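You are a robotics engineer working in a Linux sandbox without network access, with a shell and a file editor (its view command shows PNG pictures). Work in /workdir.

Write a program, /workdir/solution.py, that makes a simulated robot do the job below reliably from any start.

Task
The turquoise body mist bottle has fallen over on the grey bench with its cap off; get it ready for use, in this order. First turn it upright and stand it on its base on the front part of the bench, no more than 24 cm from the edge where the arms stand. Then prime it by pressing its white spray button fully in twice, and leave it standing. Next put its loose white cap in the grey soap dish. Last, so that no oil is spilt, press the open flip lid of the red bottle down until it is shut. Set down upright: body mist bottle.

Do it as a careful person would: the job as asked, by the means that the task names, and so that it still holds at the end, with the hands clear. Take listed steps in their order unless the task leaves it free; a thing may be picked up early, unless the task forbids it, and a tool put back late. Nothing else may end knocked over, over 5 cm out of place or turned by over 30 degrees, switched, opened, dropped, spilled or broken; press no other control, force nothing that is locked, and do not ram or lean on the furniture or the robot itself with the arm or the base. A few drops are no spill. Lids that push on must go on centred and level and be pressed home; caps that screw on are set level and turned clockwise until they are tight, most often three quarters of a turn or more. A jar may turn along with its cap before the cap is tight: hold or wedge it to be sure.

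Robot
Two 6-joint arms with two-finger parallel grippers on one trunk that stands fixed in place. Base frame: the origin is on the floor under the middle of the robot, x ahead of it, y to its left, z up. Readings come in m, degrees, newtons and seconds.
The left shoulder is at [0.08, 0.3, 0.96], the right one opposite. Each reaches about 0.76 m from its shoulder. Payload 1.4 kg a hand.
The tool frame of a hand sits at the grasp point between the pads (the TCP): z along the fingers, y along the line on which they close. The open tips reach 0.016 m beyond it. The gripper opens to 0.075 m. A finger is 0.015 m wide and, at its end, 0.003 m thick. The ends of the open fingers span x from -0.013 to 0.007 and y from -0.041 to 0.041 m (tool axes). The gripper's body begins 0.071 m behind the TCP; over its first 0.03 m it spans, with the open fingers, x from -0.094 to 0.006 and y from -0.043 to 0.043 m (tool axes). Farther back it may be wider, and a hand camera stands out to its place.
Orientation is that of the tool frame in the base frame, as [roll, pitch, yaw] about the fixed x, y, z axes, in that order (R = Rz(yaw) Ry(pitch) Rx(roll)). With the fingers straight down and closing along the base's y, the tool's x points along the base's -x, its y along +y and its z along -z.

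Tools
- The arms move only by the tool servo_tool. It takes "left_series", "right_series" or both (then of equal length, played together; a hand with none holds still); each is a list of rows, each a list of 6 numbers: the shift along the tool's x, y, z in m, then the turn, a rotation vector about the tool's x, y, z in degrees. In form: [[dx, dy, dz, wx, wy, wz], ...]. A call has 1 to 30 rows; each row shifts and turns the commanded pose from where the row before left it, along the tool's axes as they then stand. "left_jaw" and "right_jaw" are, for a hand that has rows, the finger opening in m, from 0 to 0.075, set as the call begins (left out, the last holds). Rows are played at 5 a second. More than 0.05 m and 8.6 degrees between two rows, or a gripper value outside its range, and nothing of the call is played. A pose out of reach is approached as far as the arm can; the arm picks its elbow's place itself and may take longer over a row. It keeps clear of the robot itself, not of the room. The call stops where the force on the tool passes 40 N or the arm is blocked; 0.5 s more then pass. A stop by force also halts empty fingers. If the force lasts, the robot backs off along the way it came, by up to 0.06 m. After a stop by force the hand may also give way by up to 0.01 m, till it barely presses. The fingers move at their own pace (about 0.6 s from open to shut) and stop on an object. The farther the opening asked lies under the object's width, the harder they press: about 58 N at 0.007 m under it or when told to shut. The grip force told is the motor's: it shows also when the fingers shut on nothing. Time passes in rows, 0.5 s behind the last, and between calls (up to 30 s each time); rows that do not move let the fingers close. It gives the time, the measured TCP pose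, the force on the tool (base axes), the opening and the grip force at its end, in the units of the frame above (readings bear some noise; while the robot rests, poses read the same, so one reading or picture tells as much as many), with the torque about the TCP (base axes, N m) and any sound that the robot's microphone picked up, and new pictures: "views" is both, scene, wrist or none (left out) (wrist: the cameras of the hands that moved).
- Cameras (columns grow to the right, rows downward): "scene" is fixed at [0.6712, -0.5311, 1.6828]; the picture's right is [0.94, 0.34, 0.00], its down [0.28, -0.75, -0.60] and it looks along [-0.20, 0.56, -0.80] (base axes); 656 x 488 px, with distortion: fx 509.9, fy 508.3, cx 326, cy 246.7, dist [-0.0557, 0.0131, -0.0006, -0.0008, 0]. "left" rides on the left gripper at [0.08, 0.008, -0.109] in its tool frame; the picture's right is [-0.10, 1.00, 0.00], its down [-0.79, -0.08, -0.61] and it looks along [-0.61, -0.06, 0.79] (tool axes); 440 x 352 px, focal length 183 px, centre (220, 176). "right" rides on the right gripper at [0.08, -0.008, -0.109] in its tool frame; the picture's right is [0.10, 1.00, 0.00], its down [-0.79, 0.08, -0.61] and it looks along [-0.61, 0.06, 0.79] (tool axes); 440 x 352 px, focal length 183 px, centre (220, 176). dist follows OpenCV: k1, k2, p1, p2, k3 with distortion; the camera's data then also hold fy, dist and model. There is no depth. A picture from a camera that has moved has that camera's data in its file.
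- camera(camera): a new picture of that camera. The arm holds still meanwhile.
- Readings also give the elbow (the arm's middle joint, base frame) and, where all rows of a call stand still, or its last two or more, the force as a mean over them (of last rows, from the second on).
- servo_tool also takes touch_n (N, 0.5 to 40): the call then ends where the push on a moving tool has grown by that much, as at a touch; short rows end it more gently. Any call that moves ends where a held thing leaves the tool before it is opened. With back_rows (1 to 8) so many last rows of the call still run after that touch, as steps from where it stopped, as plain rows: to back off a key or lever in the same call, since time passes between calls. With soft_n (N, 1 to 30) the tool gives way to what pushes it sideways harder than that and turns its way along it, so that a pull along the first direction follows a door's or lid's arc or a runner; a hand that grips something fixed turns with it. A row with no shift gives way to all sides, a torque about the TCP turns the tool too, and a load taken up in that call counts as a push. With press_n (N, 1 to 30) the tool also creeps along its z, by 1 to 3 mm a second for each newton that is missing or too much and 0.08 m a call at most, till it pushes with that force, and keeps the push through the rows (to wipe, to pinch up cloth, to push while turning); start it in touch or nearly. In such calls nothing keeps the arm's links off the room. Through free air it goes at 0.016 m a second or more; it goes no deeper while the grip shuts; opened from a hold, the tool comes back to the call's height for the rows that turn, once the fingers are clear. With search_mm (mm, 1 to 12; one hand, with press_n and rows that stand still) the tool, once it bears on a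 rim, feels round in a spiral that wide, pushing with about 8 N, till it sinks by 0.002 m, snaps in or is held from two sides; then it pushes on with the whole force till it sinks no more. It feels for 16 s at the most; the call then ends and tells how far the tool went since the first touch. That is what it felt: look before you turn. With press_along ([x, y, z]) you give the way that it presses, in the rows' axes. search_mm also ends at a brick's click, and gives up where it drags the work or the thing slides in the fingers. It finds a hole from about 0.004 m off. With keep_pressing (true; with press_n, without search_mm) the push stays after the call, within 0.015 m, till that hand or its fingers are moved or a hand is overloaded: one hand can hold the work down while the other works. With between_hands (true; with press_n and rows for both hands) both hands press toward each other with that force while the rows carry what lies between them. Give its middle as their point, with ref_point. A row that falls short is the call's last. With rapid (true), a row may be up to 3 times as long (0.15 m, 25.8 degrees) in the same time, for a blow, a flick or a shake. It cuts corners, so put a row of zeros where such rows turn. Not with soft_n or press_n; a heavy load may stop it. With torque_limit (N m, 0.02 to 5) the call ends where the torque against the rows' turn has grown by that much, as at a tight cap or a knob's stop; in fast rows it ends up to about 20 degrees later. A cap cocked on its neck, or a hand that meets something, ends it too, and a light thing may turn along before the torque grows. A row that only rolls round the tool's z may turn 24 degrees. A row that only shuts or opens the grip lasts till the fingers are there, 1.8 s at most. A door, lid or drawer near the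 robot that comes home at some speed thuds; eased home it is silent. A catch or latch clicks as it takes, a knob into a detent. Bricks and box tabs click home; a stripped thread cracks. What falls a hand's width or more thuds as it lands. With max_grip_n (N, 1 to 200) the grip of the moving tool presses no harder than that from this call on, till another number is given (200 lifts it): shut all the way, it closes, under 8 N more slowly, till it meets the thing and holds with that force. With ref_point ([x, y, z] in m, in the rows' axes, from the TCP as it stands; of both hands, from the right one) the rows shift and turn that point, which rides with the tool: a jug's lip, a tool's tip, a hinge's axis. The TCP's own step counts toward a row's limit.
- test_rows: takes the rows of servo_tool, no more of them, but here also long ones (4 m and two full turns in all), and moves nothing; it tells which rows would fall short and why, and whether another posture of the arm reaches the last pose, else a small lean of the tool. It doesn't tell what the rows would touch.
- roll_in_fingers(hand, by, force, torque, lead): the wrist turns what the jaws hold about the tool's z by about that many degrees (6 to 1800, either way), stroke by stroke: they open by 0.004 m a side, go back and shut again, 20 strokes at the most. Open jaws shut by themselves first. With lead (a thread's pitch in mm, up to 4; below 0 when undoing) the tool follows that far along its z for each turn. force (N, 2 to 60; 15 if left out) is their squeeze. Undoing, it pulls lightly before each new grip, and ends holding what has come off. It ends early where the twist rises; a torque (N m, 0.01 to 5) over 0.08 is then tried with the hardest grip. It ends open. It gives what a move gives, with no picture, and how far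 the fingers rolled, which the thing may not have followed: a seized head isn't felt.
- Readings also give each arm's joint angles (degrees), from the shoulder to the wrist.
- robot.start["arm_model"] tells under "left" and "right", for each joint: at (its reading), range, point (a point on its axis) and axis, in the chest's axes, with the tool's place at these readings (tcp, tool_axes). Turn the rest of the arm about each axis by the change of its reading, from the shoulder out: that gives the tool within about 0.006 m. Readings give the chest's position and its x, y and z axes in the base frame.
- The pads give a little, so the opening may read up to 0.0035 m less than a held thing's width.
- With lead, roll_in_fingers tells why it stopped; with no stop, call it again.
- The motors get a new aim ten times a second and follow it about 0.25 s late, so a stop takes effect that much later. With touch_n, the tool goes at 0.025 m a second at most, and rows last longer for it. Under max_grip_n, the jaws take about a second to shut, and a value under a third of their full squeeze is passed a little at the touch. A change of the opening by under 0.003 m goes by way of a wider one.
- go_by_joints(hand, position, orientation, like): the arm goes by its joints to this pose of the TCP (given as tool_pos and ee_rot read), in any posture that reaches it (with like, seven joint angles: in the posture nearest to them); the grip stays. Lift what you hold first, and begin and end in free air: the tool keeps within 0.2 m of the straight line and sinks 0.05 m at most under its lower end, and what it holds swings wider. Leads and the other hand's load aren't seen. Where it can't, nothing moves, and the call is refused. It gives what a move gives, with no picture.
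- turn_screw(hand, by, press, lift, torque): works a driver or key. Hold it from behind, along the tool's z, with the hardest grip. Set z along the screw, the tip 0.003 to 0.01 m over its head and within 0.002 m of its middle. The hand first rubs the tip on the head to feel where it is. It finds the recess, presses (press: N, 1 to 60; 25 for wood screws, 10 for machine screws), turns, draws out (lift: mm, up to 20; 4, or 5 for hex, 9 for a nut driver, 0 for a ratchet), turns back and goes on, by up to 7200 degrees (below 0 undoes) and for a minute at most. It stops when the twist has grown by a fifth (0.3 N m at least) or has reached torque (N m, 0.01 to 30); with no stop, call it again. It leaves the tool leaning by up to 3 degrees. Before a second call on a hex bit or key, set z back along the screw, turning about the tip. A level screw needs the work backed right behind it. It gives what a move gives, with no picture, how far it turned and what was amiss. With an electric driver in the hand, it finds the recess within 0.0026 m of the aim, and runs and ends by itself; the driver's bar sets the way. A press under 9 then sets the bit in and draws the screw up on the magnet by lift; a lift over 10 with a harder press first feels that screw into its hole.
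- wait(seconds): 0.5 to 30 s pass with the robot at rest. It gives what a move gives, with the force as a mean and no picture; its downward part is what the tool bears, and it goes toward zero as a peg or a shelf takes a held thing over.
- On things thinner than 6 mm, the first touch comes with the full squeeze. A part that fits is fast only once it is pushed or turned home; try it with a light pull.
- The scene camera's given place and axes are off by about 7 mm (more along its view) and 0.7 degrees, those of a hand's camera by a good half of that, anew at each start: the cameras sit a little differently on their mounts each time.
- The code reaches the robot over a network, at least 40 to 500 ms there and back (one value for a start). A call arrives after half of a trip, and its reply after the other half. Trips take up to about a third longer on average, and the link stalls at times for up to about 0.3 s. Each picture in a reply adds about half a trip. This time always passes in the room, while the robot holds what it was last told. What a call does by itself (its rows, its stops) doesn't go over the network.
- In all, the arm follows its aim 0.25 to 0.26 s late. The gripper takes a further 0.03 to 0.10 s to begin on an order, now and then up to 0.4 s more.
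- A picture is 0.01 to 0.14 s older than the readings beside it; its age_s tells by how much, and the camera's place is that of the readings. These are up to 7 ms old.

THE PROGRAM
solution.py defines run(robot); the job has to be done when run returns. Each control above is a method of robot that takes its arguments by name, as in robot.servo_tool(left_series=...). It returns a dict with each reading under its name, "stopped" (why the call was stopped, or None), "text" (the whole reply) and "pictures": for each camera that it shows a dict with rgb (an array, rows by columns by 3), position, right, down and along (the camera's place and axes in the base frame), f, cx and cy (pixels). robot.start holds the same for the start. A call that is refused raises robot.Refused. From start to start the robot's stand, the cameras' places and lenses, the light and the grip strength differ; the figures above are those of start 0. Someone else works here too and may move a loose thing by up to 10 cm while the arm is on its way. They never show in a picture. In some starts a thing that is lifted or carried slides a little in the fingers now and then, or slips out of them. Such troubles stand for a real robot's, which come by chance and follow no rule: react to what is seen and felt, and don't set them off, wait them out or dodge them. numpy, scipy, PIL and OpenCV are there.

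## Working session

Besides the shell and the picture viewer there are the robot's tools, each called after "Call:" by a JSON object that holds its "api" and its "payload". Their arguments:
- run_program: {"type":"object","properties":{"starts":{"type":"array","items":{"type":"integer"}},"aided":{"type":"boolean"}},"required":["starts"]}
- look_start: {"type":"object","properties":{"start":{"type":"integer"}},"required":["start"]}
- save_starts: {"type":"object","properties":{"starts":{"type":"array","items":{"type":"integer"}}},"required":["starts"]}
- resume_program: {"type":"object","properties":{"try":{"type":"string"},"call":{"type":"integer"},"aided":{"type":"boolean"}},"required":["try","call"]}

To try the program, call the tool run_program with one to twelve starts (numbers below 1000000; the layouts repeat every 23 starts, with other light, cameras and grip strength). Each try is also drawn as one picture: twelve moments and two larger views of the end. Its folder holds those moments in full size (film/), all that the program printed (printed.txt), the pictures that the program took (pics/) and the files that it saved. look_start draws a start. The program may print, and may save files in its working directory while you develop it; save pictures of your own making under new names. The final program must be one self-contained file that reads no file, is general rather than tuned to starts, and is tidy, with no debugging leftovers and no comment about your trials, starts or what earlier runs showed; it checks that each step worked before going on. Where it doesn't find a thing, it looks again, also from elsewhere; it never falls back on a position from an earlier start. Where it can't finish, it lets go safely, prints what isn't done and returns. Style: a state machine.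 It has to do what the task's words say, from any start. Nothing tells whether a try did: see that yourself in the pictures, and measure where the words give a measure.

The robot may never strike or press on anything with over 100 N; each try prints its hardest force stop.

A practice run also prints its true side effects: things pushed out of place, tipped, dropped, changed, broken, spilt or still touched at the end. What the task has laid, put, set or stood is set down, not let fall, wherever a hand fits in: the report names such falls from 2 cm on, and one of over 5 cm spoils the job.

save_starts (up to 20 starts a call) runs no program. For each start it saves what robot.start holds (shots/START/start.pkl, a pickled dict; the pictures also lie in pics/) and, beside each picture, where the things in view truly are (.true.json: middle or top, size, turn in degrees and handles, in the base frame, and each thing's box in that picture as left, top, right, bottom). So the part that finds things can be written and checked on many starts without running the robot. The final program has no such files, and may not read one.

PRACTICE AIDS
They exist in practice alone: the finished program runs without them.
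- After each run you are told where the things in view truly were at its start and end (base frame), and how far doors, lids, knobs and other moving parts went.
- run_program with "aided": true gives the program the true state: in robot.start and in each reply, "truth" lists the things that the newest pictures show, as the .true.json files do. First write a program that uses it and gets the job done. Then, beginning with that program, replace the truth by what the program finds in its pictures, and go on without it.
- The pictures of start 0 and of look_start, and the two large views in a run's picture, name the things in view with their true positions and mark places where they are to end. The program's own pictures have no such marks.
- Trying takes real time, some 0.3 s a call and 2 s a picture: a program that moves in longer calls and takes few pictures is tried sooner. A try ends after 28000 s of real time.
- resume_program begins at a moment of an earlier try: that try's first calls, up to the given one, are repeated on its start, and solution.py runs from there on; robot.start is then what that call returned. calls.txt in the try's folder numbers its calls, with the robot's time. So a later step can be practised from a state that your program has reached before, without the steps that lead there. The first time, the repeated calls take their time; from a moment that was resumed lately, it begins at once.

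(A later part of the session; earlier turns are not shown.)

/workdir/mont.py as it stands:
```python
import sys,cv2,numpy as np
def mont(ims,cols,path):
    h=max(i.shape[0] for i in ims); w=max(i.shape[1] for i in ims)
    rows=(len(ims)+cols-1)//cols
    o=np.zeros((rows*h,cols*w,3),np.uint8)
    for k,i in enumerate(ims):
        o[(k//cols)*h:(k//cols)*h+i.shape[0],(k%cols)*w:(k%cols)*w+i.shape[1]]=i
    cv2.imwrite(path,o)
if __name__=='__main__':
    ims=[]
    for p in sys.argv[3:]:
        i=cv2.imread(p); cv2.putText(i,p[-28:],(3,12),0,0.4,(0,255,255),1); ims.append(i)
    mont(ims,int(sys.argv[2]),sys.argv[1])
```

```bash
cd /workdir/dev && cat p5_plan.py
```

```text
# ---------------------------------------------------------------- planning

STANDOFF = 0.09         # from where a hand first looks at what it is to take
HOVER = 0.035           # the height of a carried thing over the place where it is to go
PRESS_FORCE = 16.0      # N on the spray button


class Room:
    """What is known to stand on the bench."""

    def __init__(self):
        self.edge = None
        self.things = {}
        self.clutter = np.zeros((0, 4))

    def note_clutter(self, view):
        points = grid(np.arange(self.edge + 0.03, 1.0, 0.025), span(0.6, 0.025), [BENCH_Z + 0.03])
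        pixels = view.project(points)
        found = points[is_clutter(view.colours(pixels)) & view.sees(pixels)]
        self.clutter = np.c_[found - 0.01 * UP, np.full(len(found), 0.03)]

    def obstacles(self, *but):
        left_out = [thing.name for thing in but]
        return np.concatenate([self.clutter] + [placed(seen.thing.balls, seen.pose)
                              for name, seen in self.things.items() if name not in left_out])

    def over_bench(self, balls):
        before, above = self.edge - balls[:, 0], balls[:, 2] - BENCH_Z
        apart = np.where(before < 0, above, np.hypot(before, np.maximum(above, 0)))
        return float(min(np.min(apart - balls[:, 3]), np.min(0.66 - np.abs(balls[:, 1]) - balls[:, 3])))


def gap_between(balls, others):
    if not len(others):
        return 1.0
    apart = np.linalg.norm(balls[:, None, :3] - others[None, :, :3], axis=-1)
    return float(np.min(apart - balls[:, 3:] - others[:, 3]))


def backed(pose, by):
    return pose.shifted(-by * pose.R[:, 2])


def route(arm, goal, room, obstacles, gap):
    """A way for an empty hand to a posture: the first that keeps clear, else the clearest."""
    chain = arm.chain

    def clearance(q):
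        balls = chain.balls(q, gap)
        return min(room.over_bench(balls), gap_between(balls, obstacles))

    def detours(q):
        pose = chain.pose(q)
        inward = -heading(arm.azimuth_to(pose.p))
        shifts = [0.05 * UP, 0.12 * UP, 0.08 * inward + 0.04 * UP, 0.15 * inward + 0.04 * UP,
                  0.12 * inward + 0.15 * UP, 0.25 * inward + 0.15 * UP]
        near = [chain.angles(pose.shifted(shift)) for shift in shifts]
        return [[]] + [[q] for q in near if chain.margin(q) > 3]

    enough = min(0.04, clearance(arm.q) - 0.002, clearance(goal) - 0.002)
    best, most = None, -1.0
    options = sorted(product(enumerate(detours(arm.q)), enumerate(detours(goal))),
                     key=lambda pair: pair[0][0] + pair[1][0])
    for (_, out), (_, back) in options:
        stops = [arm.q] + out + back + [goal]
        path = [q for a, b in zip(stops, stops[1:]) for q in chain.bend(a, b)]
        least = min(map(clearance, path))
        if least > most:
            best, most = path, least
        if least >= enough:
            break
    if most < min(0.005, enough):
        raise Setback(f"the {arm.side} arm finds no clear way")
    return best


def strain(chain, postures, gap, room, obstacles):
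    """How near these postures come to the joints' limits and to other things; None if too near."""
    margin = min(map(chain.margin, postures))
    if margin < 5:
        return None
    balls = np.concatenate([chain.balls(q, gap) for q in postures])
    clear = gap_between(balls, obstacles)
    if room.over_bench(balls) < 0.002 or clear < 0.004:
        return None
    return max(0.0, 20 - margin) / 10 + max(0.0, 0.035 - clear) / 0.008


def jaw_for(thing):
    return min(WIDE_OPEN, 2 * thing.radius + 0.032)


def grips(arm, sighting, room):
    """Ways for this arm to take a thing: (cost, the tool's pose in the thing's frame)."""
    thing, pose = sighting.thing, sighting.pose
    if is_upright(sighting):
        heights = [0.075 if thing is MIST else 0.032]
        radial = arm.azimuth_to(pose.p)
        turns = [(abs(tilt - 50) / 20 + abs(swing) / 30, tool_axes(radial + swing, tilt, roll))
                 for tilt, swing, roll in product(range(20, 81, 10), span(75, 15), (0, 180))]
    else:
        heights = [0.075, 0.095, 0.11] if thing is MIST else [0.025]
        turns = [(abs(lean - 35) / 15, tool_axes(azimuth_of(-pose.R[:, 2]), lean, roll))
                 for lean, roll in product(range(-45, 46, 5), (0, 180))]
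    obstacles, own = room.obstacles(thing), placed(thing.balls, pose)
    for (rank, height), (cost, R) in product(enumerate(heights), turns):
        tool = Pose(pose.at([0, 0, height]) + 0.001 * UP, R)
        postures = [arm.chain.angles(p) for p in
                    (tool, backed(tool, 0.04), backed(tool, STANDOFF), tool.shifted(HOVER * UP))]
        effort = strain(arm.chain, postures, jaw_for(thing), room, obstacles)
        if effort is not None and gap_between(placed(PALM_BALLS, tool), own) > 0.008:
            reach = norm((tool.p - arm.chain.point[0])[:2])
            yield cost + rank + effort + 5 * reach, pose.inverse() @ tool


def carry_path(arm, start, goal, thing, hold, room):
    """A way for a held thing between two postures, as low over the bench as keeps it clear."""
    chain, obstacles = arm.chain, room.obstacles(thing)

    def balls(q):
        load = placed(thing.balls, chain.pose(q) @ hold)
        return np.r_[chain.balls(q, 2 * thing.radius), load]

    enough = min([0.02] + [gap_between(balls(q), obstacles) - 0.002 for q in (start, goal)])
    for height in (HOVER, 0.05, 0.08, 0.14, 0.24):
        stops = [start]
        for q in [start] + chain.bend(start, goal):
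            rise = height - np.min(balls(q) @ [0, 0, 1, -1] - BENCH_Z)
            stops.append(chain.angles(chain.pose(q).shifted(rise * UP)))
        stops.append(goal)
        path = [q for a, b in zip(stops, stops[1:]) for q in chain.bend(a, b)]
        if all(chain.margin(q) > 3 and gap_between(balls(q), obstacles) >= enough for q in path):
            return path
    return None


def delivery(arm, start, thing, hold, goals, room):
    """The easiest of the goals (cost, the thing's pose) for a held thing, with the way there."""
    chain, options = arm.chain, []
    obstacles = room.obstacles(thing, DISH) if thing is CAP else room.obstacles(thing)
    for cost, goal in goals:
        tool = goal @ hold.inverse()
        down = chain.angles(tool)
        if chain.margin(down) > 5:
            postures = [chain.angles(tool.shifted(HOVER * UP)), down,
                        chain.angles(withdrawn(tool))]
            effort = strain(chain, postures, jaw_for(thing), room, obstacles)
            if effort is not None:
                options.append((cost + effort + 0.3 * norm(down - start), postures[0], goal))
    for _, over, goal in sorted(options, key=lambda option: option[0])[:6]:
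        path = carry_path(arm, start, over, thing, hold, room)
        if path:
            return goal, path
    return None


def withdrawn(tool):
    """Where a hand goes after it has let a thing go."""
    return backed(tool, 0.075).shifted(0.01 * UP)


def free_spots(arm, room, thing, depths, clear):
    """Bare places on the bench before this arm, these far from the edge, with their cost."""
    obstacles, base = room.obstacles(thing), arm.chain.point[0]
    for depth, aside in product(depths, span(0.15, 0.03)):
        spot = np.array([room.edge + depth, base[1] + aside, BENCH_Z])
        if gap_between(np.array([[*spot, 0.0]]), obstacles) > clear:
            yield 20 * norm((spot - base)[:2]), spot


def standing_goals(arm, room):
    return [(cost, Pose(spot, axes(spin)))
            for cost, spot in free_spots(arm, room, MIST, (0.075, 0.10, 0.13), 0.09)
            for spin in range(0, 360, 10)]


def lying_goals(arm, room):
    """Places to lay the bottle with its button toward the arm, from where it can be stood up."""
    goals = []
    for (cost, spot), swing in product(free_spots(arm, room, MIST, (0.11, 0.14), 0.12), span(80, 20)):
        for roll in (0, 180):
            R = axes(arm.azimuth_to(spot) + 180 + swing, 90, roll)
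            goals.append((cost + abs(swing) / 20, Pose(spot + MIST_RADIUS * UP - 0.09 * R[:, 2], R)))
    return goals


def dish_goals(cap, dish):
    """Poses of the cap on the soap, standing or lying as it was found."""
    rest = dish.pose.at([0, 0, SOAP_TOP])
    turns = [axes(spin) @ levelled(cap).R for spin in range(0, 360, 10)]
    if is_upright(cap):
        return [(0.0, Pose(rest, R)) for R in turns]
    return [(2 * abs(R[:, 2] @ dish.pose.R[:, 0]),
             Pose(rest + CAP_RADIUS * UP - R[:, 2] * CAP_HEIGHT / 2, R)) for R in turns]


def plan_pick(arms, sighting, goals_for, room):
    """The arm and the grip with which a thing is best taken to one of its goals."""
    options = [(cost, arm, grip) for arm in arms for cost, grip in grips(arm, sighting, room)]
    for _, arm, grip in sorted(options, key=lambda option: option[0])[:40]:
        lifted = arm.chain.angles((sighting.pose @ grip).shifted(HOVER * UP))
        if delivery(arm, lifted, sighting.thing, grip.inverse(), goals_for(arm), room):
            return arm, grip
    return None


def tip_at(point, R):
    return Pose(point - R @ FINGERTIP, R)


def plan_press(arms, bottle, room):
    """The arm and its hand's axes with which the spray button is pressed most stiffly."""
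    button, obstacles, options = bottle.pose.at([0, 0, MIST_HEIGHT]), room.obstacles(MIST), []
    for arm, tilt in product(arms, range(35, 71, 3)):
        chain = arm.chain
        tool = tip_at(button, tool_axes(arm.azimuth_to(button), tilt))
        q = chain.angles(tool)
        led = q + chain.lead(q, PRESS_FORCE)
        postures = [q, chain.angles(backed(tool, 0.05)), chain.angles(tool.shifted(0.015 * UP))]
        effort = strain(chain, postures, 0.0, room, obstacles)
        if effort is not None and chain.margin(led) > 2:
            options.append((norm(chain.pose(led).p - tool.p) / 0.01 + 0.3 * effort, arm, tool.R))
    if not options:
        raise Setback("no hand can reach the spray button")
    return min(options, key=lambda option: option[0])[1:]


# The fingertip's way over the lid, from its hinge: a slanting sweep folds the lid most of the way,
# so that the last push is straight down and cannot drag the light bottle over.
LID_WAIT = HINGE + [0.0, 0.022, 0.042]
LID_SWEEP = [HINGE + [0.0, 0.016, 0.030], HINGE + [0.0, -0.015, 0.024]]
LID_SHUT = HINGE + [0.0, -0.015, LID_THICKNESS]


def plan_lid(arms, bottle, room):
    """The arms that can shut the lid, each with its hand's axes, the best first."""
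    obstacles, own, plans = room.obstacles(OIL), placed(OIL.balls, bottle.pose), []
    for arm in arms:
        options = []
        for tilt, swing in product(range(55, 87, 5), span(30, 10)):
            R = tool_axes(arm.azimuth_to(bottle.pose.p) + swing, tilt)
            tools = [tip_at(bottle.pose.at(point), R) for point in (LID_WAIT, LID_SHUT)]
            postures = [arm.chain.angles(tool) for tool in tools + [backed(tools[0], 0.07)]]
            effort = strain(arm.chain, postures, 0.0, room, obstacles)
            if effort is not None and gap_between(placed(PALM_BALLS, tools[1]), own) > 0.01:
                against = max(0.0, R[:, 2] @ bottle.pose.R[:, 1])
                options.append((effort + abs(tilt - 78) / 10 + abs(swing) / 20 + against, R))
        if options:
            cost, R = min(options, key=lambda option: option[0])
            plans.append((cost, arm, R))
    if not plans:
        raise Setback("no hand can reach the lid")
    return [plan[1:] for plan in sorted(plans, key=lambda plan: plan[0])]
```

```bash
cd /workdir/dev && cat p6_job.py tail.py mk.sh ../dg.sh
```

```text
# ---------------------------------------------------------------- the job

PARK = (0.34, 0.33, 0.93, 0, 5)         # x, y, z, azimuth and tilt of the left hand
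LOOKOUTS = [(0.40, 0.22, 1.06, -15, 10), (0.36, 0.05, 1.08, -15, 10), (0.36, 0.44, 1.08, 0, 15)]
TRIES = 5
FRONT_DEPTH = 0.24

Load = namedtuple("Load", "arm sighting hold")


class Job:
    """The state machine. Each state is a method that returns the next state."""

    def __init__(self, robot):
        self.robot = robot
        self.arms = [Arm(robot, side) for side in ("left", "right")]
        self.room = Room()
        self.fresh = set()
        self.load = None
        self.busy = set()
        self.tries = Counter()
        self.standing = False
        self.presses = 0
        self.cap_in_dish = False
        self.lid_shut = False

    # ------------------------------------------------------------ looking

    def scene_view(self):
        return View(self.robot.camera(camera="scene")["pictures"]["scene"])

    def find(self, view, thing, loose):
        """Search a picture for a thing and note it if it is found."""
        if thing is CAP:
            white = [arm.chain.balls(arm.q, arm.gap)[-11:] for arm in self.arms]
            white += [placed(seen.thing.balls, seen.pose) + [0, 0, 0, 0.005 * (seen.thing is MIST)]
                      for seen in self.room.things.values() if seen.thing is MIST or seen.thing is OIL]
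            view = view.without(np.concatenate(white))
        for sighting in search(view, thing, loose):
            if merit(sighting) >= thing.sure and middle_of(sighting)[0] > self.room.edge - 0.015:
                self.room.things[thing.name] = sighting
                self.fresh.add(thing.name)
                return sighting
        return None

    def survey(self):
        """Note all that the scene camera sees."""
        view = self.scene_view()
        self.fresh.clear()
        self.room.edge = self.room.edge or find_edge(view)
        for arm in self.arms:
            self.room.edge = self.room.edge or find_edge(arm.view())
        if self.room.edge is None:
            raise Setback("the bench's edge is not seen")
        self.room.note_clutter(view)
        for thing in (MIST, OIL, DISH, CAP):
            self.find(view, thing, False)

    def need(self, thing):
        """A fresh sighting of a thing, from other places if the survey had none."""
        for station, arm in product(LOOKOUTS, self.arms):
            if thing.name in self.fresh:
                break
            self.travel(arm, self.station(arm, station))
            if not self.find(arm.view(), thing, True):
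                self.find(self.scene_view(), thing, False)
            self.park(arm)
        if thing.name not in self.fresh:
            raise Setback(f"the {thing.name} is not seen")
        return self.room.things[thing.name]

    def look_closely(self, arm, thing, reach):
        """Place a thing, and those beside it, against the hand's own fingers."""
        view, before = arm.view(), self.room.things[thing.name]
        sighting = track(view, before, reach)
        if merit(sighting) < thing.sure:
            sighting = self.find(view, thing, True)
        if sighting is None:
            raise Setback(f"the {thing.name} is no longer where it was seen")
        self.room.things[thing.name] = sighting
        if (norm(middle_of(sighting) - middle_of(before)) > reach + 0.02
                or angle_between(sighting.pose.R[:, 2], before.pose.R[:, 2]) > 20):
            raise Setback(f"the {thing.name} has been moved")
        return sighting

    # ------------------------------------------------------------ moving

    @staticmethod
    def station(arm, place):
        x, y, z, azimuth, tilt = place
        side = 1 if arm.side == "left" else -1
        return Pose(np.array([x, side * y, z]), tool_axes(side * azimuth, tilt))

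    def travel(self, arm, pose, jaw=None):
        """Take an empty hand to a pose by a clear way."""
        self.busy.add(arm)
        others = [other.chain.balls(other.q, other.gap) for other in self.arms if other is not arm]
        obstacles = np.concatenate([self.room.obstacles()] + others)
        path = route(arm, arm.chain.angles(pose), self.room, obstacles, max(arm.gap, jaw or 0.0))
        arm.follow(path, jaw=jaw, max_grip_n=200)
        arm.settle(pose, 0.006)

    def park(self, arm):
        self.travel(arm, self.station(arm, PARK))
        self.busy.discard(arm)

    def take(self, arm, sighting, grip):
        """Close in on a thing, looking on the way, and grip and lift it."""
        thing = sighting.thing
        self.travel(arm, backed(sighting.pose @ grip, STANDOFF), jaw_for(thing))
        for reach, back in ((0.04, 0.04), (0.015, 0.0)):
            sighting = self.look_closely(arm, thing, reach)
            tool = backed(sighting.pose @ grip, back)
            way_in = backed(tool, (tool.p - arm.pose.p) @ tool.R[:, 2])
            if norm(way_in.p - arm.pose.p) > 0.004:
                arm.glide(way_in)
            arm.glide(tool)
            arm.settle(tool)
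        hold = arm.pose.inverse() @ sighting.pose
        axis = hold.R[:, 2]
        centred = Pose(-hold.p * 0, turn_between(axis, unit(axis * [1, 0, 1]))) @ hold
        self.load = Load(arm, sighting, centred.shifted([0, -centred.p[1], 0]))
        arm.grip(0.0, 200 if thing is MIST else 15)
        self.check_grip()
        lifted = arm.pose.shifted(0.025 * UP)
        arm.glide(lifted)
        arm.settle(lifted, 0.006)
        self.check_grip()

    def holds(self):
        return self.load and abs(self.load.arm.gap - 2 * self.load.sighting.thing.radius + 0.001) < 0.005

    def check_grip(self):
        if not self.holds():
            raise Setback(f"the {self.load.sighting.thing.name} is not between the fingers")

    def check_hold(self):
        """See how the load now sits in the fingers."""
        arm, sighting, hold = self.load
        seen = track_held(arm.view(), sighting._replace(pose=arm.pose @ hold), arm.pose)
        if seen.support > 0.45 and seen.seen > 0.25:
            self.load = Load(arm, sighting, arm.pose.inverse() @ seen.pose)

    def carry(self, goals):
        """Bring the load over the easiest of its goals, and return that goal."""
        arm, sighting, hold = self.load
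        plan = delivery(arm, arm.q, sighting.thing, hold, goals, self.room)
        if plan is None:
            raise Setback(f"there is no way to set the {sighting.thing.name} down as it is held")
        arm.follow(plan[1])
        self.check_grip()
        return plan[0]

    def set_down(self, goal):
        """Lower the load onto its goal until it bears on something, and let it go."""
        self.check_hold()
        arm, sighting, hold = self.load
        over = (goal @ hold.inverse()).shifted(0.025 * UP)
        arm.glide(over)
        arm.settle(over, 0.002)
        if not arm.lower(0.07):
            raise Setback(f"the {sighting.thing.name} finds nothing to stand on")
        self.check_grip()
        return self.let_go()

    def let_go(self):
        arm, sighting, hold = self.load
        pose = arm.pose @ hold
        stance = sighting.thing.stances[0 if pose.R[2, 2] > 0.7 else 1]
        self.room.things[sighting.thing.name] = sighting._replace(pose=pose, stance=stance)
        self.load = None
        arm.grip(jaw_for(sighting.thing))
        arm.glide(withdrawn(arm.pose))
        return arm

    # ------------------------------------------------------------ states

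    def review(self):
        """Look over the bench and choose the first step that is not done."""
        for arm in self.arms:
            if arm in self.busy:
                self.park(arm)
        self.survey()
        bottle = self.need(MIST)
        depth = bottle.pose.p[0] - self.room.edge
        self.standing = is_upright(bottle) and depth < FRONT_DEPTH - 2 * MIST_RADIUS
        if not self.standing:
            step = self.pick_mist
        elif self.presses < 2:
            step = self.prime
        elif not self.cap_in_dish:
            step = self.pick_cap
        elif not self.lid_shut:
            step = self.shut_lid
        else:
            return None
        self.tries[step.__name__] += 1
        return step if self.tries[step.__name__] <= TRIES else self.give_up

    def pick_mist(self):
        bottle = self.need(MIST)
        for goals, state in ((standing_goals, self.stand_mist), (lying_goals, self.turn_mist)):
            plan = plan_pick(self.arms, bottle, lambda arm: goals(arm, self.room), self.room)
            if plan:
                self.take(plan[0], bottle, plan[1])
                return state
        raise Setback("no hand can take the body mist bottle")

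    def turn_mist(self):
        self.set_down(self.carry(lying_goals(self.load.arm, self.room)))
        return self.review

    def stand_mist(self):
        self.set_down(self.carry(standing_goals(self.load.arm, self.room)))
        return self.review

    def prime(self):
        bottle = self.need(MIST)
        arm, R = plan_press(self.arms, bottle, self.room)

        def over_button(height):
            return tip_at(bottle.pose.at([0, 0, MIST_HEIGHT + height]), R)

        self.travel(arm, backed(over_button(0.015), 0.05), 0.0)
        bottle = self.look_closely(arm, MIST, 0.04)
        while self.presses < 2:
            arm.glide(over_button(0.012))
            arm.settle(over_button(0.012))
            bottle = self.look_closely(arm, MIST, 0.012)
            arm.settle(over_button(0.010), 0.001)
            arm.glide(over_button(0.0), 0.003)
            self.press_button(arm)
            self.presses += 1
        arm.glide(backed(over_button(0.02), 0.05))
        return self.review

    @staticmethod
    def press_button(arm):
        """Press the button under the fingertips until it has clicked and goes no deeper."""
        top, rest = arm.pose, arm.q
        forces, heights, clicked = [0.0, 6.0, 11.0, 14.0, PRESS_FORCE, 18.0], [], False
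        try:
            for before, force in zip(forces, forces[1:]):
                arm.push(rest, before, force)
                clicked |= arm.heard_click()
                heights.append(arm.pose.at(FINGERTIP)[2])
                if top.at(FINGERTIP)[2] - heights[-1] > 0.025:
                    raise Setback("the fingers missed the spray button")
                if clicked and force >= PRESS_FORCE and heights[-2] - heights[-1] < 0.0012:
                    break
        finally:
            arm.ease(rest, force)
        arm.glide(top.shifted(0.012 * UP), 0.004)
        if not clicked:
            raise Setback("the spray button did not click")

    def pick_cap(self):
        dish, cap = self.need(DISH), self.need(CAP)
        plan = plan_pick(self.arms, cap, lambda arm: dish_goals(cap, dish), self.room)
        if plan is None:
            raise Setback("no hand can take the cap to the dish")
        self.take(plan[0], cap, plan[1])
        return self.place_cap

    def place_cap(self):
        arm, cap, _ = self.load
        self.find(self.scene_view(), DISH, False)
        before = self.room.things[DISH.name]
        goal = self.carry(dish_goals(cap, before))
        dish = self.look_closely(arm, DISH, 0.035)
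        self.set_down(goal.shifted(dish.pose.at([0, 0, SOAP_TOP]) - before.pose.at([0, 0, SOAP_TOP])))
        cap = self.look_closely(arm, CAP, 0.02)
        x, y, _ = dish.pose.local(middle_of(cap))
        self.cap_in_dish = abs(x) < 0.05 and abs(y) < 0.035
        return self.review

    def shut_lid(self):
        bottle = self.need(OIL)
        plans = plan_lid(self.arms, bottle, self.room)
        arm, R = plans[(self.tries["shut_lid"] - 1) % len(plans)]

        def over_lid(point):
            return tip_at(bottle.pose.at(point), R)

        self.travel(arm, backed(over_lid(LID_WAIT), 0.07), 0.0)
        for reach, back in ((0.04, 0.025), (0.015, 0.0)):
            bottle = self.look_closely(arm, OIL, reach)
            arm.glide(backed(over_lid(LID_WAIT), back))
            arm.settle(backed(over_lid(LID_WAIT), back))
        bottle = self.look_closely(arm, OIL, 0.012)
        arm.glide(over_lid(LID_SWEEP[0]), 0.004)
        arm.settle(over_lid(LID_SWEEP[0]))
        arm.glide(over_lid(LID_SWEEP[1]), 0.004)
        clicked = arm.heard_click()
        arm.glide(over_lid(LID_SHUT), 0.003, free=False)
        clicked |= arm.heard_click()
        rest = arm.q
        arm.push(rest, 0.0, 3.0)
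        clicked |= arm.heard_click()
        arm.ease(rest, 3.0)
        arm.glide(arm.pose.shifted(0.03 * UP), 0.005)
        arm.glide(backed(arm.pose, 0.05))
        arm.view()
        self.lid_shut = clicked
        return self.review

    def recover(self):
        """Set down what is still held, and draw the hands back."""
        if self.holds():
            self.load.arm.lower(0.3)
            self.let_go()
        self.load = None
        for arm in self.busy:
            arm.glide(backed(arm.pose, 0.04).shifted(0.03 * UP))
        return self.review

    def give_up(self):
        return None

    def undone(self):
        steps = [("standing the body mist bottle", self.standing), ("priming it", self.presses >= 2),
                 ("putting the cap in the dish", self.cap_in_dish), ("shutting the lid", self.lid_shut)]
        return [name for name, done in steps if not done]


def run(robot):
    job = Job(robot)
    state, setbacks = job.review, 0
    while state:
        try:
            state = state()
        except (Setback, robot.Refused) as trouble:
            print(f"{state.__name__}: {trouble}")
            setbacks += 1
            state = job.recover if setbacks < 12 else None
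    print("Not done: " + ", ".join(job.undone()) if job.undone() else "The job is done.")


# ---- dev only
import pickle as _pk, time as _tm
np.set_printoptions(precision=4, suppress=True, linewidth=200)
_F = open('dbg.txt', 'w'); _print = print
def _p(*a): _print(*a, file=_F, flush=True)
def print(*a): _print(*a); _p('!!', *a)
_LOG = []; _T = {}; _VIEWS = []
_N = {MIST.name: 'body mist bottle', CAP.name: 'spray cap', DISH.name: 'soap dish', OIL.name: 'hair oil bottle'}
def _truth(r):
    for t in r.get('truth') or []: _T[t['name']] = t
def _brief():
    o = ''
    for k, n in (('M', 'body mist bottle'), ('C', 'spray cap'), ('R', 'hair oil bottle'), ('D', 'soap dish')):
        if n in _T: o += ' %s%s t%s' % (k, [round(1000 * x) for x in _T[n]['centre']], _T[n].get('tilt'))
    for k, n in (('b', 'body mist spray button'), ('l', 'hair oil flip lid')):
        if n in _T: o += ' %s=%s' % (k, _T[n].get('now'))
    return o.replace(', ', ',')
class _Proxy:
    def __init__(s, r): s.r = r; s.start = r.start; s.Refused = r.Refused; s.n = 0; _truth(r.start)
    def __getattr__(s, name):
        def call(**k):
            import sys
            f = sys._getframe(1); chain = []
            while f and f.f_code.co_name != '_run': chain.append(f.f_code.co_name); f = f.f_back
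            r = getattr(s.r, name)(**k); s.n += 1; _truth(r)
            where = '/'.join([c for c in chain[::-1] if c not in ('play', 'follow', 'w', 'run')])
            _LOG.append((s.n, where, name, k, {a: b for a, b in r.items() if a != 'pictures'}, dict(_T)))
            if name == 'servo_tool':
                side = 'left' if 'left_series' in k else 'right'
                _p('%3d t%.0f %s %s n%d %s g%.1f %s %s|%s' % (s.n, r['t'], where, side[0], len(k[side + '_series']), np.round(np.array(r[side + '_tool_pos']) * 1000, 1), 1000 * r[side + '_finger_gap'], r.get('heard') or '', r['stopped'] or '', _brief()))
            else: _P[0] = (s.n, r['pictures'])
            return r
        return call
_P = [None]
def _say(tag, s):
    t = _T.get(_N[s.thing.name]); e = ''
    if t:
        c = s.pose.at([0, 0, {MIST.name: .081, CAP.name: .0245, DISH.name: .012, OIL.name: .0815}[s.thing.name]]); e = np.round((c - t['centre']) * 1000, 1)
    _p('    %s %s st%d sup%.2f seen%.2f p%s tilt%.1f az%.0f err%s' % (tag, s.thing.name, [x is s.stance for x in s.thing.stances].index(True), s.support, s.seen, np.round(s.pose.p * 1000), angle_between(s.pose.R[:, 2], UP), azimuth_of(s.pose.R[:, 2 if s.stance.tilt else 0]), e))
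def _rec(tag, view, s, before=None):
    _VIEWS.append(dict(tag=tag, n=_P[0][0], pic=list(_P[0][1].values())[0], frame=tuple(view.frame), free=view.free, thing=s.thing.name, stance=[x is s.stance for x in s.thing.stances].index(True), pose=tuple(s.pose), sup=s.support, before=before and tuple(before.pose), truth=dict(_T)))
_track, _held, _search, _follow = track, track_held, search, Arm.follow
def track(view, s, reach):
    o = _track(view, s, reach); _say('track', o); _rec('track', view, o, s); return o
def track_held(view, s, tool):
    o = _held(view, s, tool); _say('held', o); _rec('held', view, o, s)
    _p('      slid', np.round((tool.local(o.pose.p) - tool.local(s.pose.p)) * 1000, 1), 'swung %.1f' % angle_between(o.pose.R[:, 2], s.pose.R[:, 2])); return o
def search(view, thing, loose=False):
    o = _search(view, thing, loose)
    if o: _say('search', o[0]); _rec('search', view, o[0])
    return o
def w(self, path, free=True, **k):
    _follow(self, path, free, **k)
    _p('      miss', np.round((self.pose.p - self.chain.pose(path[-1]).p) * 1000, 1), 'dq', np.round(np.degrees(self.q - path[-1]), 2), 'bias', np.round(np.degrees(self.bias), 2))
Arm.follow = w
_run0 = run
def _run(robot):
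    try: _run0(_Proxy(robot))
    finally: _pk.dump((_LOG, _VIEWS, robot.start), open('log.pkl', 'wb')); _p('cpu', _tm.process_time())
run = _run
#!/bin/bash
cd /workdir/dev
if [ "$1" = final ]; then cat p[0-9]_*.py > ../solution.py; else cat p[0-9]_*.py tail.py > ../solution.py; fi
python3 -c "import ast;ast.parse(open('/workdir/solution.py').read())"
#!/bin/bash
# dg.sh run [keep letters]  compact debug
K=${2:-MCRD}
python3 - "$1" "$K" <<'P'
import sys,re
K=sys.argv[2]; out=[]
for l in open(sys.argv[1]+'/dbg.txt'):
    l=l.rstrip()
    for k in 'MCRD':
        if k not in K: l=re.sub(r' %s\[[-0-9,]*\] t\S+'%k,'',l)
    if 'M' not in K: l=re.sub(r' b=\S+','',l)
    if 'R' not in K: l=re.sub(r' l=\S+','',l)
    if l.startswith('      miss'):
        out[-1]+=' '+(l if 'q' in K else l.split(' dq')[0]).strip(); continue
    out.append(l)
print('\n'.join(re.sub(r' +',' ',x).replace('[ ','[') for x in out))
P
```

View /workdir/start0/pics/000_scene.png

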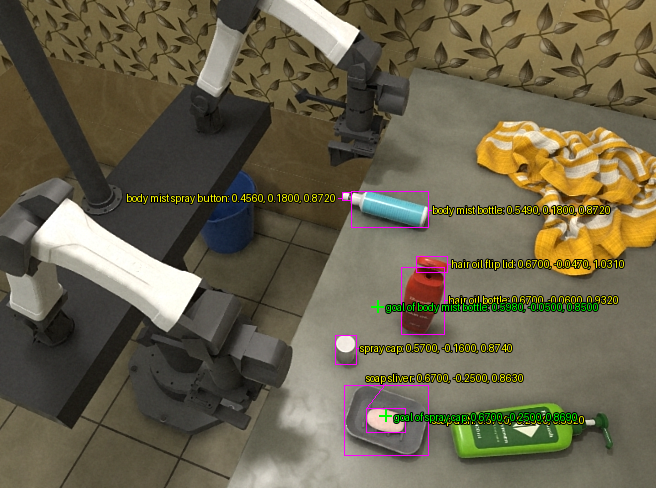

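```bash
cd /workdir && ls runs && nproc && ./dg.sh runs/$(ls runs | grep ^010 | head -1) MCD | cut -c1-220 | head -120
```

```text
003_start0
004_start0
005_start0
006_start0
007_start1
008_start0
008_start1
008_start2
009_start0
010_start0
010_start1
010_start2
011_start2
2
 search body mist bottle st1 sup0.89 seen1.00 p[633. 176. 871.] tilt89.9 az-180 err[3.5 -4.4 -0.5]
 search red bottle st1 sup0.77 seen1.00 p[673. -65. 851.] tilt0.3 az-1 err[2.6 -4.9 0.1]
 search soap dish st0 sup0.67 seen1.00 p[673. -255. 850.] tilt0.0 az4 err[2.5 -5.1 0.1]
 search cap st0 sup0.78 seen1.00 p[573. -165. 850.] tilt0.4 az-0 err[2.9 -4.7 0.1]
 2 t9 pick_mist/take/travel l n23 [506.6 174.5 945.6] g74.9 | M[549,180,872] t90 C[570,-160,874] t0 D[670,-250,862] t0 b=-0.0 miss [-0.2 -0.8 -0.6]
 track body mist bottle st1 sup0.78 seen0.93 p[634. 178. 874.] tilt91.1 az179 err[4.2 -0.2 0.9]
 4 t11 pick_mist/take/glide l n2 [505.2 181.5 945. ] g74.9 | M[549,180,872] t90 C[570,-160,874] t0 D[670,-250,862] t0 b=-0.0 miss [-1.6 0.7 -0.6]
 5 t13 pick_mist/take/glide l n6 [535.1 181. 906.4] g74.9 | M[549,180,872] t90 C[570,-160,874] t0 D[670,-250,862] t0 b=-0.0 miss [-0.4 0.8 0.1]
 track body mist bottle st1 sup0.65 seen0.85 p[633. 180. 875.] tilt90.8 az179 err[2.6 1.3 1.3]
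 7 t15 pick_mist/take/glide l n5 [559.8 179.6 875.7] g74.9 | M[549,180,872] t90 C[570,-160,874] t0 D[670,-250,862] t0 b=-0.0 miss [2.2 -1.6 1.3]
 8 t16 pick_mist/take/settle l n2 [556.2 183.2 873.8] g74.9 | M[549,180,872] t90 C[570,-160,874] t0 D[670,-250,862] t0 b=-0.0 miss [-1.4 2. -0.6]
 9 t17 pick_mist/take/settle l n2 [556.7 179. 874.1] g74.9 | M[549,180,872] t90 C[570,-160,874] t0 D[670,-250,862] t0 b=-0.0 miss [-0.9 -2.2 -0.3]
 10 t18 pick_mist/take/settle l n2 [557.9 183. 874.4] g74.9 | M[549,180,872] t90 C[570,-160,874] t0 D[670,-250,862] t0 b=-0.0 miss [0.3 1.8 0. ]
 11 t19 pick_mist/take/settle l n2 [558.4 179. 873.9] g74.9 | M[549,180,872] t90 C[570,-160,874] t0 D[670,-250,862] t0 b=-0.0 miss [0.8 -2.2 -0.5]
 12 t21 pick_mist/take/grip l n6 [558.4 178.9 873.9] g43.8 | M[549,180,872] t90 C[570,-160,874] t0 D[670,-250,862] t0 b=-0.0
 13 t23 pick_mist/take/glide l n4 [552.2 180.2 889.3] g43.8 | M[542,182,887] t88 C[570,-160,874] t0 D[670,-250,862] t0 b=-0.0 miss [-6.2 1.3 -9.6]
 14 t24 pick_mist/take/settle l n2 [558.3 180.9 897.8] g43.8 | M[548,181,896] t90 C[570,-160,874] t0 D[670,-250,862] t0 b=-0.0 miss [-0.1 2. -1.1]
 15 t30 stand_mist/carry l n25 [551.2 272.8 957.2] g43.8 | M[553,276,967] t1 C[570,-160,874] t0 D[670,-250,862] t0 b=-0.0 miss [2.4 2.4 -1.9]
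 held body mist bottle st1 sup0.40 seen0.56 p[549. 280. 883.] tilt4.4 az-76 err[-2.6 -1.6 -3.5]
 slid [-3.9 0.4 -4.6] swung 2.5
 17 t31 stand_mist/set_down/glide l n2 [548.3 270.6 947.8] g43.8 | M[550,274,958] t1 C[570,-160,874] t0 D[670,-250,862] t0 b=-0.0 miss [-0.5 0.2 -1.3]
 18 t32 stand_mist/set_down/lower l n2 [549.3 270.7 944.2] g43.8 | M[551,274,954] t1 C[570,-160,874] t0 D[670,-250,862] t0 b=-0.0 miss [1. 0.1 1.4]
 19 t33 stand_mist/set_down/lower l n2 [549.4 270.8 937.7] g43.8 | M[551,274,948] t2 C[570,-160,874] t0 D[670,-250,862] t0 b=-0.0 miss [1.1 0.2 -0.1]
 20 t34 stand_mist/set_down/lower l n2 [548.7 270.9 929.3] g43.8 | M[550,274,939] t2 C[570,-160,874] t0 D[670,-250,862] t0 b=-0.0 miss [0.4 0.3 -3.5]
 21 t35 stand_mist/set_down/lower l n2 [549. 270.7 928. ] g43.8 | M[550,274,937] t1 C[570,-160,874] t0 D[670,-250,862] t0 b=-0.0 miss [0.7 0.1 0.2]
 22 t36 stand_mist/set_down/lower l n2 [549.6 270.8 922.8] g43.8 | M[551,274,933] t1 C[570,-160,874] t0 D[670,-250,862] t0 b=-0.0 miss [1.3 0.2 0. ]
 23 t37 stand_mist/set_down/lower l n2 [549.1 271. 921. ] g43.8 | M[551,274,931] t1 C[570,-160,874] t0 D[670,-250,862] t0 b=-0.0 miss [0.8 0.4 3.2]
 24 t38 stand_mist/set_down/lower l n2 [550.5 269.1 921. ] g43.8 | M[552,274,932] t2 C[570,-160,874] t0 D[670,-250,862] t0 b=-0.0 miss [2.2 -1.5 8.2]
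 25 t39 stand_mist/set_down/lower l n2 [550.7 268.9 921.4] g43.8 | M[552,274,932] t2 C[570,-160,874] t0 D[670,-250,862] t0 b=-0.0 miss [0.2 -0.2 2.4]
 26 t41 stand_mist/set_down/let_go/grip l n6 [552. 268.8 921.6] g74.9 | M[553,272,931] t0 C[570,-160,874] t0 D[670,-250,862] t0 b=-0.0
 27 t44 stand_mist/set_down/let_go/glide l n8 [531.7 325.9 985.5] g74.9 | M[553,272,931] t0 C[570,-160,874] t0 D[670,-250,862] t0 b=-0.0 miss [2.3 -0.3 11.3]
 28 t50 review/park/travel l n27 [341.3 330.3 928.5] g74.9 | M[553,272,931] t0 C[570,-160,874] t0 D[670,-250,862] t0 b=-0.0 miss [1.3 0.3 -1.5]
 search body mist bottle st0 sup0.77 seen1.00 p[556. 267. 849.] tilt0.3 az-0 err[3.1 -5.2 -1.4]
 search red bottle st1 sup0.76 seen1.00 p[673. -65. 851.] tilt0.2 az-1 err[2.6 -4.9 0.2]
 search soap dish st0 sup0.68 seen1.00 p[673. -255. 850.] tilt0.1 az2 err[2.5 -4.8 -0.2]
 search cap st0 sup0.78 seen1.00 p[573. -165. 850.] tilt0.4 az-0 err[2.9 -4.6 0.2]
 30 t56 prime/travel l n17 [521.1 267.7 1098.1] g0.0 | M[553,272,931] t0 C[570,-160,874] t0 D[670,-250,862] t0 b=-0.0 miss [-1.4 -0.8 -1.9]
 track body mist bottle st0 sup0.66 seen0.86 p[554. 279. 848.] tilt2.9 az0 err[3.1 3.3 -1.9]
 32 t58 prime/glide l n6 [554.7 271.1 1056.5] g0.0 | M[553,272,931] t0 C[570,-160,874] t0 D[670,-250,862] t0 b=-0.0 miss [0.2 0.2 1.1]
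 track body mist bottle st0 sup0.66 seen0.80 p[553. 280. 849.] tilt2.9 az0 err[1.9 4.8 -1.1]
 34 t59 prime/settle l n2 [553.5 273. 1049.6] g0.0 | M[553,272,931] t0 C[570,-160,874] t0 D[670,-250,862] t0 b=-0.0 miss [0.3 0.7 -4.6]
 35 t60 prime/settle l n2 [553.7 271.6 1055.6] g0.0 | M[553,272,931] t0 C[570,-160,874] t0 D[670,-250,862] t0 b=-0.0 miss [0.5 -0.7 1.4]
 36 t61 prime/settle l n2 [553.8 272.7 1056.9] g0.0 | M[553,272,931] t0 C[570,-160,874] t0 D[670,-250,862] t0 b=-0.0 miss [0.6 0.4 2.7]
 37 t62 prime/settle l n2 [550.3 272.1 1052.8] g0.0 | M[553,272,931] t0 C[570,-160,874] t0 D[670,-250,862] t0 b=-0.0 miss [-2.9 -0.2 -1.4]
 38 t64 prime/glide l n4 [554.4 273.4 1048.7] g0.0 | M[553,272,931] t0 C[570,-160,874] t0 D[670,-250,862] t0 b=-0.0 miss [1.5 0.6 4.5]
 39 t65 prime/press_button/push l n5 [553.5 272.1 1046.4] g0.0 | M[552,271,931] t0 C[570,-160,874] t0 D[670,-250,862] t0 b=0.0006
 40 t67 prime/press_button/push l n5 [552.8 272. 1042.3] g0.0 click | M[552,271,931] t0 C[570,-160,874] t0 D[670,-250,862] t0 b=0.0034
 41 t68 prime/press_button/push l n3 [552. 272.4 1039.7] g0.0 | M[552,271,931] t0 C[570,-160,874] t0 D[670,-250,862] t0 b=0.005
 42 t69 prime/press_button/push l n3 [551.4 271.6 1039. ] g0.0 | M[552,271,931] t0 C[570,-160,874] t0 D[670,-250,862] t0 b=0.005
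 43 t71 prime/press_button/ease l n6 [555. 272.5 1048.8] g0.0 | M[552,271,931] t0 C[570,-160,874] t0 D[670,-250,862] t0 b=-0.0
 44 t73 prime/press_button/glide l n4 [555. 272.8 1058.7] g0.0 | M[552,271,931] t0 C[570,-160,874] t0 D[670,-250,862] t0 b=-0.0 miss [0.6 -0.6 -2. ]
 45 t74 prime/glide l n2 [552.4 271.6 1051.8] g0.0 | M[552,271,931] t0 C[570,-160,874] t0 D[670,-250,862] t0 b=-0.0 miss [-0.8 -0.7 -4.4]
 46 t75 prime/settle l n2 [556.1 274.4 1062.5] g0.0 | M[552,271,931] t0 C[570,-160,874] t0 D[670,-250,862] t0 b=-0.0 miss [2.9 2.1 6.3]
 47 t76 prime/settle l n2 [550. 269.8 1052.3] g0.0 | M[552,271,931] t0 C[570,-160,874] t0 D[670,-250,862] t0 b=-0.0 miss [-3.2 -2.5 -3.9]
 48 t77 prime/settle l n2 [554.7 273. 1057.4] g0.0 | M[552,271,931] t0 C[570,-160,874] t0 D[670,-250,862] t0 b=-0.0 miss [1.5 0.7 1.2]
 49 t78 prime/settle l n2 [553.4 271.8 1054.7] g0.0 | M[552,271,931] t0 C[570,-160,874] t0 D[670,-250,862] t0 b=-0.0 miss [0.2 -0.5 -1.5]
 track body mist bottle st0 sup0.65 seen0.77 p[552. 279. 849.] tilt3.3 az0 err[3.1 3.7 -1.5]
 51 t79 prime/settle l n2 [553.2 269.1 1055.5] g0.0 | M[552,271,931] t0 C[570,-160,874] t0 D[670,-250,862] t0 b=-0.0 miss [-1.1 -0.8 1.7]
 52 t80 prime/settle l n2 [554. 271.4 1055.9] g0.0 | M[552,271,931] t0 C[570,-160,874] t0 D[670,-250,862] t0 b=-0.0 miss [-0.3 1.5 2.1]
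 53 t81 prime/settle l n2 [554.9 268.9 1052.8] g0.0 | M[552,271,931] t0 C[570,-160,874] t0 D[670,-250,862] t0 b=-0.0 miss [0.6 -1. -1. ]
 54 t82 prime/settle l n2 [555.4 272.4 1052.9] g0.0 | M[552,271,931] t0 C[570,-160,874] t0 D[670,-250,862] t0 b=-0.0 miss [1.1 2.5 -0.9]
 55 t84 prime/glide l n5 [554.8 269.8 1048.6] g0.0 | M[553,271,931] t0 C[570,-160,874] t0 D[670,-250,862] t0 b=-0.0 miss [0.8 -0.6 4.8]
 56 t85 prime/press_button/push l n5 [553.9 270.3 1046.2] g0.0 | M[552,271,931] t0 C[570,-160,874] t0 D[670,-250,862] t0 b=0.0009
 57 t87 prime/press_button/push l n5 [551.9 269.8 1042.5] g0.0 click | M[552,271,931] t1 C[570,-160,874] t0 D[670,-250,862] t0 b=0.003
 58 t88 prime/press_button/push l n3 [551.9 270. 1039.7] g0.0 | M[552,271,931] t0 C[570,-160,874] t0 D[670,-250,862] t0 b=0.0049
 59 t89 prime/press_button/push l n3 [551.5 270. 1038.8] g0.0 | M[552,271,931] t0 C[570,-160,874] t0 D[670,-250,862] t0 b=0.005
 60 t91 prime/press_button/ease l n6 [554. 270.1 1047.9] g0.0 | M[552,271,931] t0 C[570,-160,874] t0 D[670,-250,862] t0 b=-0.0
 61 t93 prime/press_button/glide l n5 [553.2 269.5 1057. ] g0.0 | M[552,271,931] t0 C[570,-160,874] t0 D[670,-250,862] t0 b=-0.0 miss [-1.6 -0.3 -3.6]
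 62 t94 prime/glide l n6 [526.8 271.2 1102.8] g0.0 | M[552,271,931] t0 C[570,-160,874] t0 D[670,-250,862] t0 b=-0.0 miss [0.7 -0.2 -1.9]
 63 t99 review/park/travel l n18 [341.3 330.2 933.1] g0.0 | M[552,271,931] t0 C[570,-160,874] t0 D[670,-250,862] t0 b=-0.0 miss [1.3 0.2 3.1]
 search body mist bottle st0 sup0.77 seen1.00 p[556. 267. 848.] tilt0.3 az-0 err[3.8 -4. -1.5]
 search red bottle st1 sup0.77 seen1.00 p[673. -65. 851.] tilt0.3 az-1 err[2.6 -5. 0.1]
 search soap dish st0 sup0.68 seen1.00 p[672. -255. 850.] tilt0.1 az-179 err[2.5 -4.8 0. ]
 search cap st0 sup0.79 seen1.00 p[573. -165. 850.] tilt0.4 az-0 err[2.9 -4.7 0.2]
 65 t104 pick_cap/take/travel r n15 [505.2 -147.3 938.7] g64.0 | M[552,271,931] t0 C[570,-160,874] t0 D[670,-250,862] t0 b=-0.0 miss [-1.2 -0.7 -1.9]
 track cap st0 sup0.75 seen1.00 p[569. -163. 841.] tilt2.3 az-0 err[-0.4 -2.4 -8.8]
 67 t106 pick_cap/take/glide r n2 [501.3 -141.1 932.8] g64.0 | M[552,271,931] t0 C[570,-160,874] t0 D[670,-250,862] t0 b=-0.0 miss [-0.8 -0.2 -0.1]
 68 t108 pick_cap/take/glide r n6 [541.7 -152.1 899.8] g64.0 | M[552,271,931] t0 C[570,-160,874] t0 D[670,-250,862] t0 b=-0.0 miss [1.3 0.8 0.4]
 69 t109 pick_cap/take/settle r n2 [540.9 -154. 899.1] g64.0 | M[552,271,931] t0 C[570,-160,874] t0 D[670,-250,862] t0 b=-0.0 miss [0.5 -1.1 -0.3]
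 70 t110 pick_cap/take/settle r n2 [540. -150.7 899.7] g64.0 | M[552,271,931] t0 C[570,-160,874] t0 D[670,-250,862] t0 b=-0.0 miss [-0.4 2.2 0.3]
 71 t111 pick_cap/take/settle r n2 [539.4 -154.5 899.4] g64.0 | M[552,271,931] t0 C[570,-160,874] t0 D[670,-250,862] t0 b=-0.0 miss [-1. -1.6 0. ]
 72 t112 pick_cap/take/settle r n2 [542.3 -152.2 900.7] g64.0 | M[552,271,931] t0 C[570,-160,874] t0 D[670,-250,862] t0 b=-0.0 miss [1.9 0.7 1.3]
 track cap st0 sup0.78 seen1.00 p[572. -166. 842.] tilt2.4 az-0 err[2.5 -4.8 -7.1]
 74 t114 pick_cap/take/glide r n5 [570.5 -164.5 874.7] g64.0 | M[552,271,931] t0 C[570,-160,874] t0 D[670,-250,862] t0 b=-0.0 miss [-2. -0.1 -0.7]
 75 t115 pick_cap/take/settle r n2 [573.3 -164.6 875.8] g64.0 | M[552,271,931] t0 C[570,-160,874] t0 D[670,-250,862] t0 b=-0.0 miss [0.8 -0.2 0.4]
 76 t119 pick_cap/take/grip r n6 [574. -164.9 875.3] g32.3 | M[552,271,931] t0 C[570,-160,875] t0 D[670,-250,862] t0 b=-0.0
 77 t120 pick_cap/take/glide r n4 [575. -164.9 898.9] g32.3 | M[552,271,931] t0 C[571,-160,898] t0 D[670,-250,862] t0 b=-0.0 miss [1. 0. -1.4]
 search soap dish st0 sup0.70 seen1.00 p[672. -255. 850.] tilt0.1 az2 err[2.4 -4.5 -0.3]
 79 t124 place_cap/carry r n13 [672.4 -254.7 935.7] g32.3 | M[552,271,931] t0 C[668,-250,935] t2 D[670,-250,862] t0 b=-0.0 miss [-0.8 0.1 1.5]
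 track soap dish st0 sup0.55 seen0.81 p[675. -258. 840.] tilt1.3 az3 err[5.1 -8.4 -10.3]
 held cap st0 sup0.60 seen0.56 p[671. -254. 904.] tilt1.7 az0 err[4.1 -4.6 -6.7]
 slid [-0.9 0.1 -1.2] swung 1.8
 82 t127 place_cap/set_down/glide r n3 [674.9 -258.3 911.1] g32.3 | M[552,271,931] t0 C[671,-253,910] t2 D[670,-250,862] t0 b=-0.0 miss [-0.3 0.3 -1.6]
 83 t128 place_cap/set_down/lower r n2 [674.5 -258.7 907.2] g32.3 | M[552,271,931] t0 C[670,-254,907] t2 D[670,-250,862] t0 b=-0.0 miss [-0.4 -0.4 1.1]
 84 t129 place_cap/set_down/lower r n2 [674.4 -257.1 902.9] g32.3 | M[552,271,931] t0 C[670,-254,902] t2 D[670,-250,862] t0 b=-0.0 miss [-0.5 1.2 1.8]
 85 t130 place_cap/set_down/lower r n2 [674.7 -258.2 898.8] g32.3 | M[552,271,931] t0 C[671,-253,898] t2 D[670,-250,862] t0 b=-0.0 miss [-0.2 0.1 2.7]
 86 t131 place_cap/set_down/lower r n2 [674.7 -258.7 891.5] g32.3 | M[552,271,931] t0 C[671,-254,891] t3 D[670,-250,862] t0 b=-0.0 miss [-0.2 -0.4 0.4]
 87 t132 place_cap/set_down/lower r n2 [675.7 -257.5 890.9] g32.3 | M[552,271,931] t0 C[672,-255,890] t3 D[670,-250,862] t0 b=-0.0 miss [0.8 0.8 4.8]
 88 t133 place_cap/set_down/lower r n2 [677.5 -259. 890.9] g32.3 | M[552,271,931] t0 C[674,-255,891] t3 D[670,-250,862] t0 b=-0.0 miss [2.6 -0.7 9.8]
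 89 t134 place_cap/set_down/lower r n2 [679.3 -258.5 891.3] g32.3 | M[552,271,931] t0 C[676,-254,891] t4 D[670,-250,862] t0 b=-0.0 miss [1.8 0.5 2.4]
 90 t136 place_cap/set_down/let_go/grip r n6 [679.1 -258.5 891.1] g64.3 | M[552,271,931] t0 C[678,-268,887] t15 D[670,-250,862] t0 b=-0.0
 91 t138 place_cap/set_down/let_go/glide r n8 [621.9 -242.8 946.5] g64.3 | M[552,271,931] t0 C[698,-277,884] t58 D[670,-250,862] t0 b=-0.0 miss [0.5 -0.3 0.2]
 track cap st0 sup0.38 seen1.00 p[695. -270. 861.] tilt2.0 az-0 err[-2.9 8. 1.5]
 search cap st1 sup0.52 seen1.00 p[733. -293. 876.] tilt90.0 az152 err[13. -4.5 -8.1]
!! place_cap: the cap is no longer where it was seen
 93 t141 recover/glide r n7 [590.9 -234.8 1000.1] g64.3 | M[552,271,931] t0 C[698,-277,884] t58 D[670,-250,862] t0 b=-0.0 miss [-0.1 -0.5 -0.4]
 94 t144 review/park/travel r n15 [338.8 -329.3 931.5] g64.3 | M[552,271,931] t0 C[698,-277,884] t58 D[670,-250,862] t0 b=-0.0 miss [-1.2 0.7 1.5]
 search body mist bottle st0 sup0.77 seen1.00 p[556. 268. 849.] tilt0.4 az-0 err[3.7 -4. -1.5]
 search red bottle st1 sup0.79 seen1.00 p[673. -65. 851.] tilt0.3 az-1 err[2.6 -5. 0.1]
 search soap dish st0 sup0.52 seen1.00 p[678. -255. 850.] tilt0.0 az8 err[7.6 -4.7 -0. ]
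 search cap st1 sup0.65 seen1.00 p[710. -298. 866.] tilt90.0 az113 err[2.5 1.3 -17.7]
!! pick_cap: no hand can take the cap to the dish
 search body mist bottle st0 sup0.77 seen1.00 p[556. 267. 849.] tilt0.3 az-0 err[3.7 -4. -1.5]
 search red bottle st1 sup0.78 seen1.00 p[673. -66. 851.] tilt0.3 az-1 err[2.6 -5.1 0.4]
 search soap dish st0 sup0.53 seen1.00 p[677. -255. 850.] tilt0.1 az5 err[7.2 -4.8 0.2]
 search cap st1 sup0.64 seen1.00 p[710. -298. 866.] tilt90.0 az114 err[2.5 1.3 -17.7]
!! pick_cap: no hand can take the cap to the dish
 search body mist bottle st0 sup0.77 seen1.00 p[556. 268. 848.] tilt0.3 az-0 err[3.7 -3.9 -1.6]
 search red bottle st1 sup0.79 seen1.00 p[673. -65. 851.] tilt0.3 az-1 err[2.6 -5. 0.2]
 search soap dish st0 sup0.51 seen1.00 p[678. -255. 850.] tilt0.1 az7 err[7.6 -4.6 -0. ]
```

```bash
cd /workdir/dev && cat v1.py dv.py && python3 v1.py 600 010_start0:16,80 010_start1:16 2>&1 | tail -5
```

```text
from dv import *
TH={t.name:t for t in (MIST,CAP,DISH,OIL)}
def mkview(v):
    w=View(v['pic'],Pose(*v['frame'])); w.free=v['free']; return w
def views(run): return pickle.load(open(f'../runs/{run}/log.pkl','rb'))[1]
if __name__=='__main__':
    ims=[]
    for a in sys.argv[2:]:
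        run,sel=a.split(':')
        for v in views(run):
            if (str(v['n']) in sel.split(',') or sel in v['thing']) and v['pic']['rgb'].shape[1]==440:
                th=TH[v['thing']]; im=draw(mkview(v),[(th.stances[v['stance']].parts,Pose(*v['pose']))],size=int(sys.argv[1]),margin=25)
                cv2.putText(im,'%s %d %s %.2f'%(run[:3]+run[9:],v['n'],v['tag'],v['sup']),(3,14),0,.5,(0,255,255)); ims.append(im)
    mont(ims,min(len(ims),1700//int(sys.argv[1])),'../tmp/a.png')
import pickle,json,glob,sys,os
sys.path.append('/workdir')
from mont import mont
for f in sorted(glob.glob('/workdir/dev/p[0-9]_*.py')): exec(compile(open(f).read(),f,'exec'))
np.set_printoptions(precision=4,suppress=True,linewidth=170)
def shot(s):
    T={}
    for c in ['scene','left','right']:
        for t in json.load(open(f'/workdir/shots/{s}/pics/000_{c}.true.json'))['things']: T.setdefault(t['name'],t)
    return pickle.load(open(f'/workdir/shots/{s}/start.pkl','rb')),T
def draw(view,items,size=300,margin=12,gamma=.7):
    L=[(outline(view,parts,pose),pose) for parts,pose in items]
    px=np.concatenate([view.project(p.at(l.points)) for l,p in L]); ok=view.sees(px)
    q=px[ok] if ok.any() else px
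    c=(q.min(0)+q.max(0))/2; h=np.ptp(q,axis=0).max()/2+margin; k=size/2/h
    M=np.array([[k,0,size/2-k*c[0]],[0,k,size/2-k*c[1]]])
    im=cv2.warpAffine((255*(view.rgb[...,::-1]/255)**gamma).astype(np.uint8),M,(size,size),flags=cv2.INTER_CUBIC)
    for u,o in zip(px,ok): cv2.circle(im,tuple(int(a) for a in np.round((u-c)*k+size/2)),1,(0,255,0) if o else (255,0,255),-1)
    return im
def true_pose(T,n):
    t=T[n]; c=np.array(t['centre'])
    if n=='body mist bottle':
        R=axes(180,90) if t['tilt']>45 else np.eye(3); return Pose(c-R[:,2]*.081,R)
    return Pose(np.r_[c[:2],t['foot_top_z'][0]],axes(t['yaw']))
```

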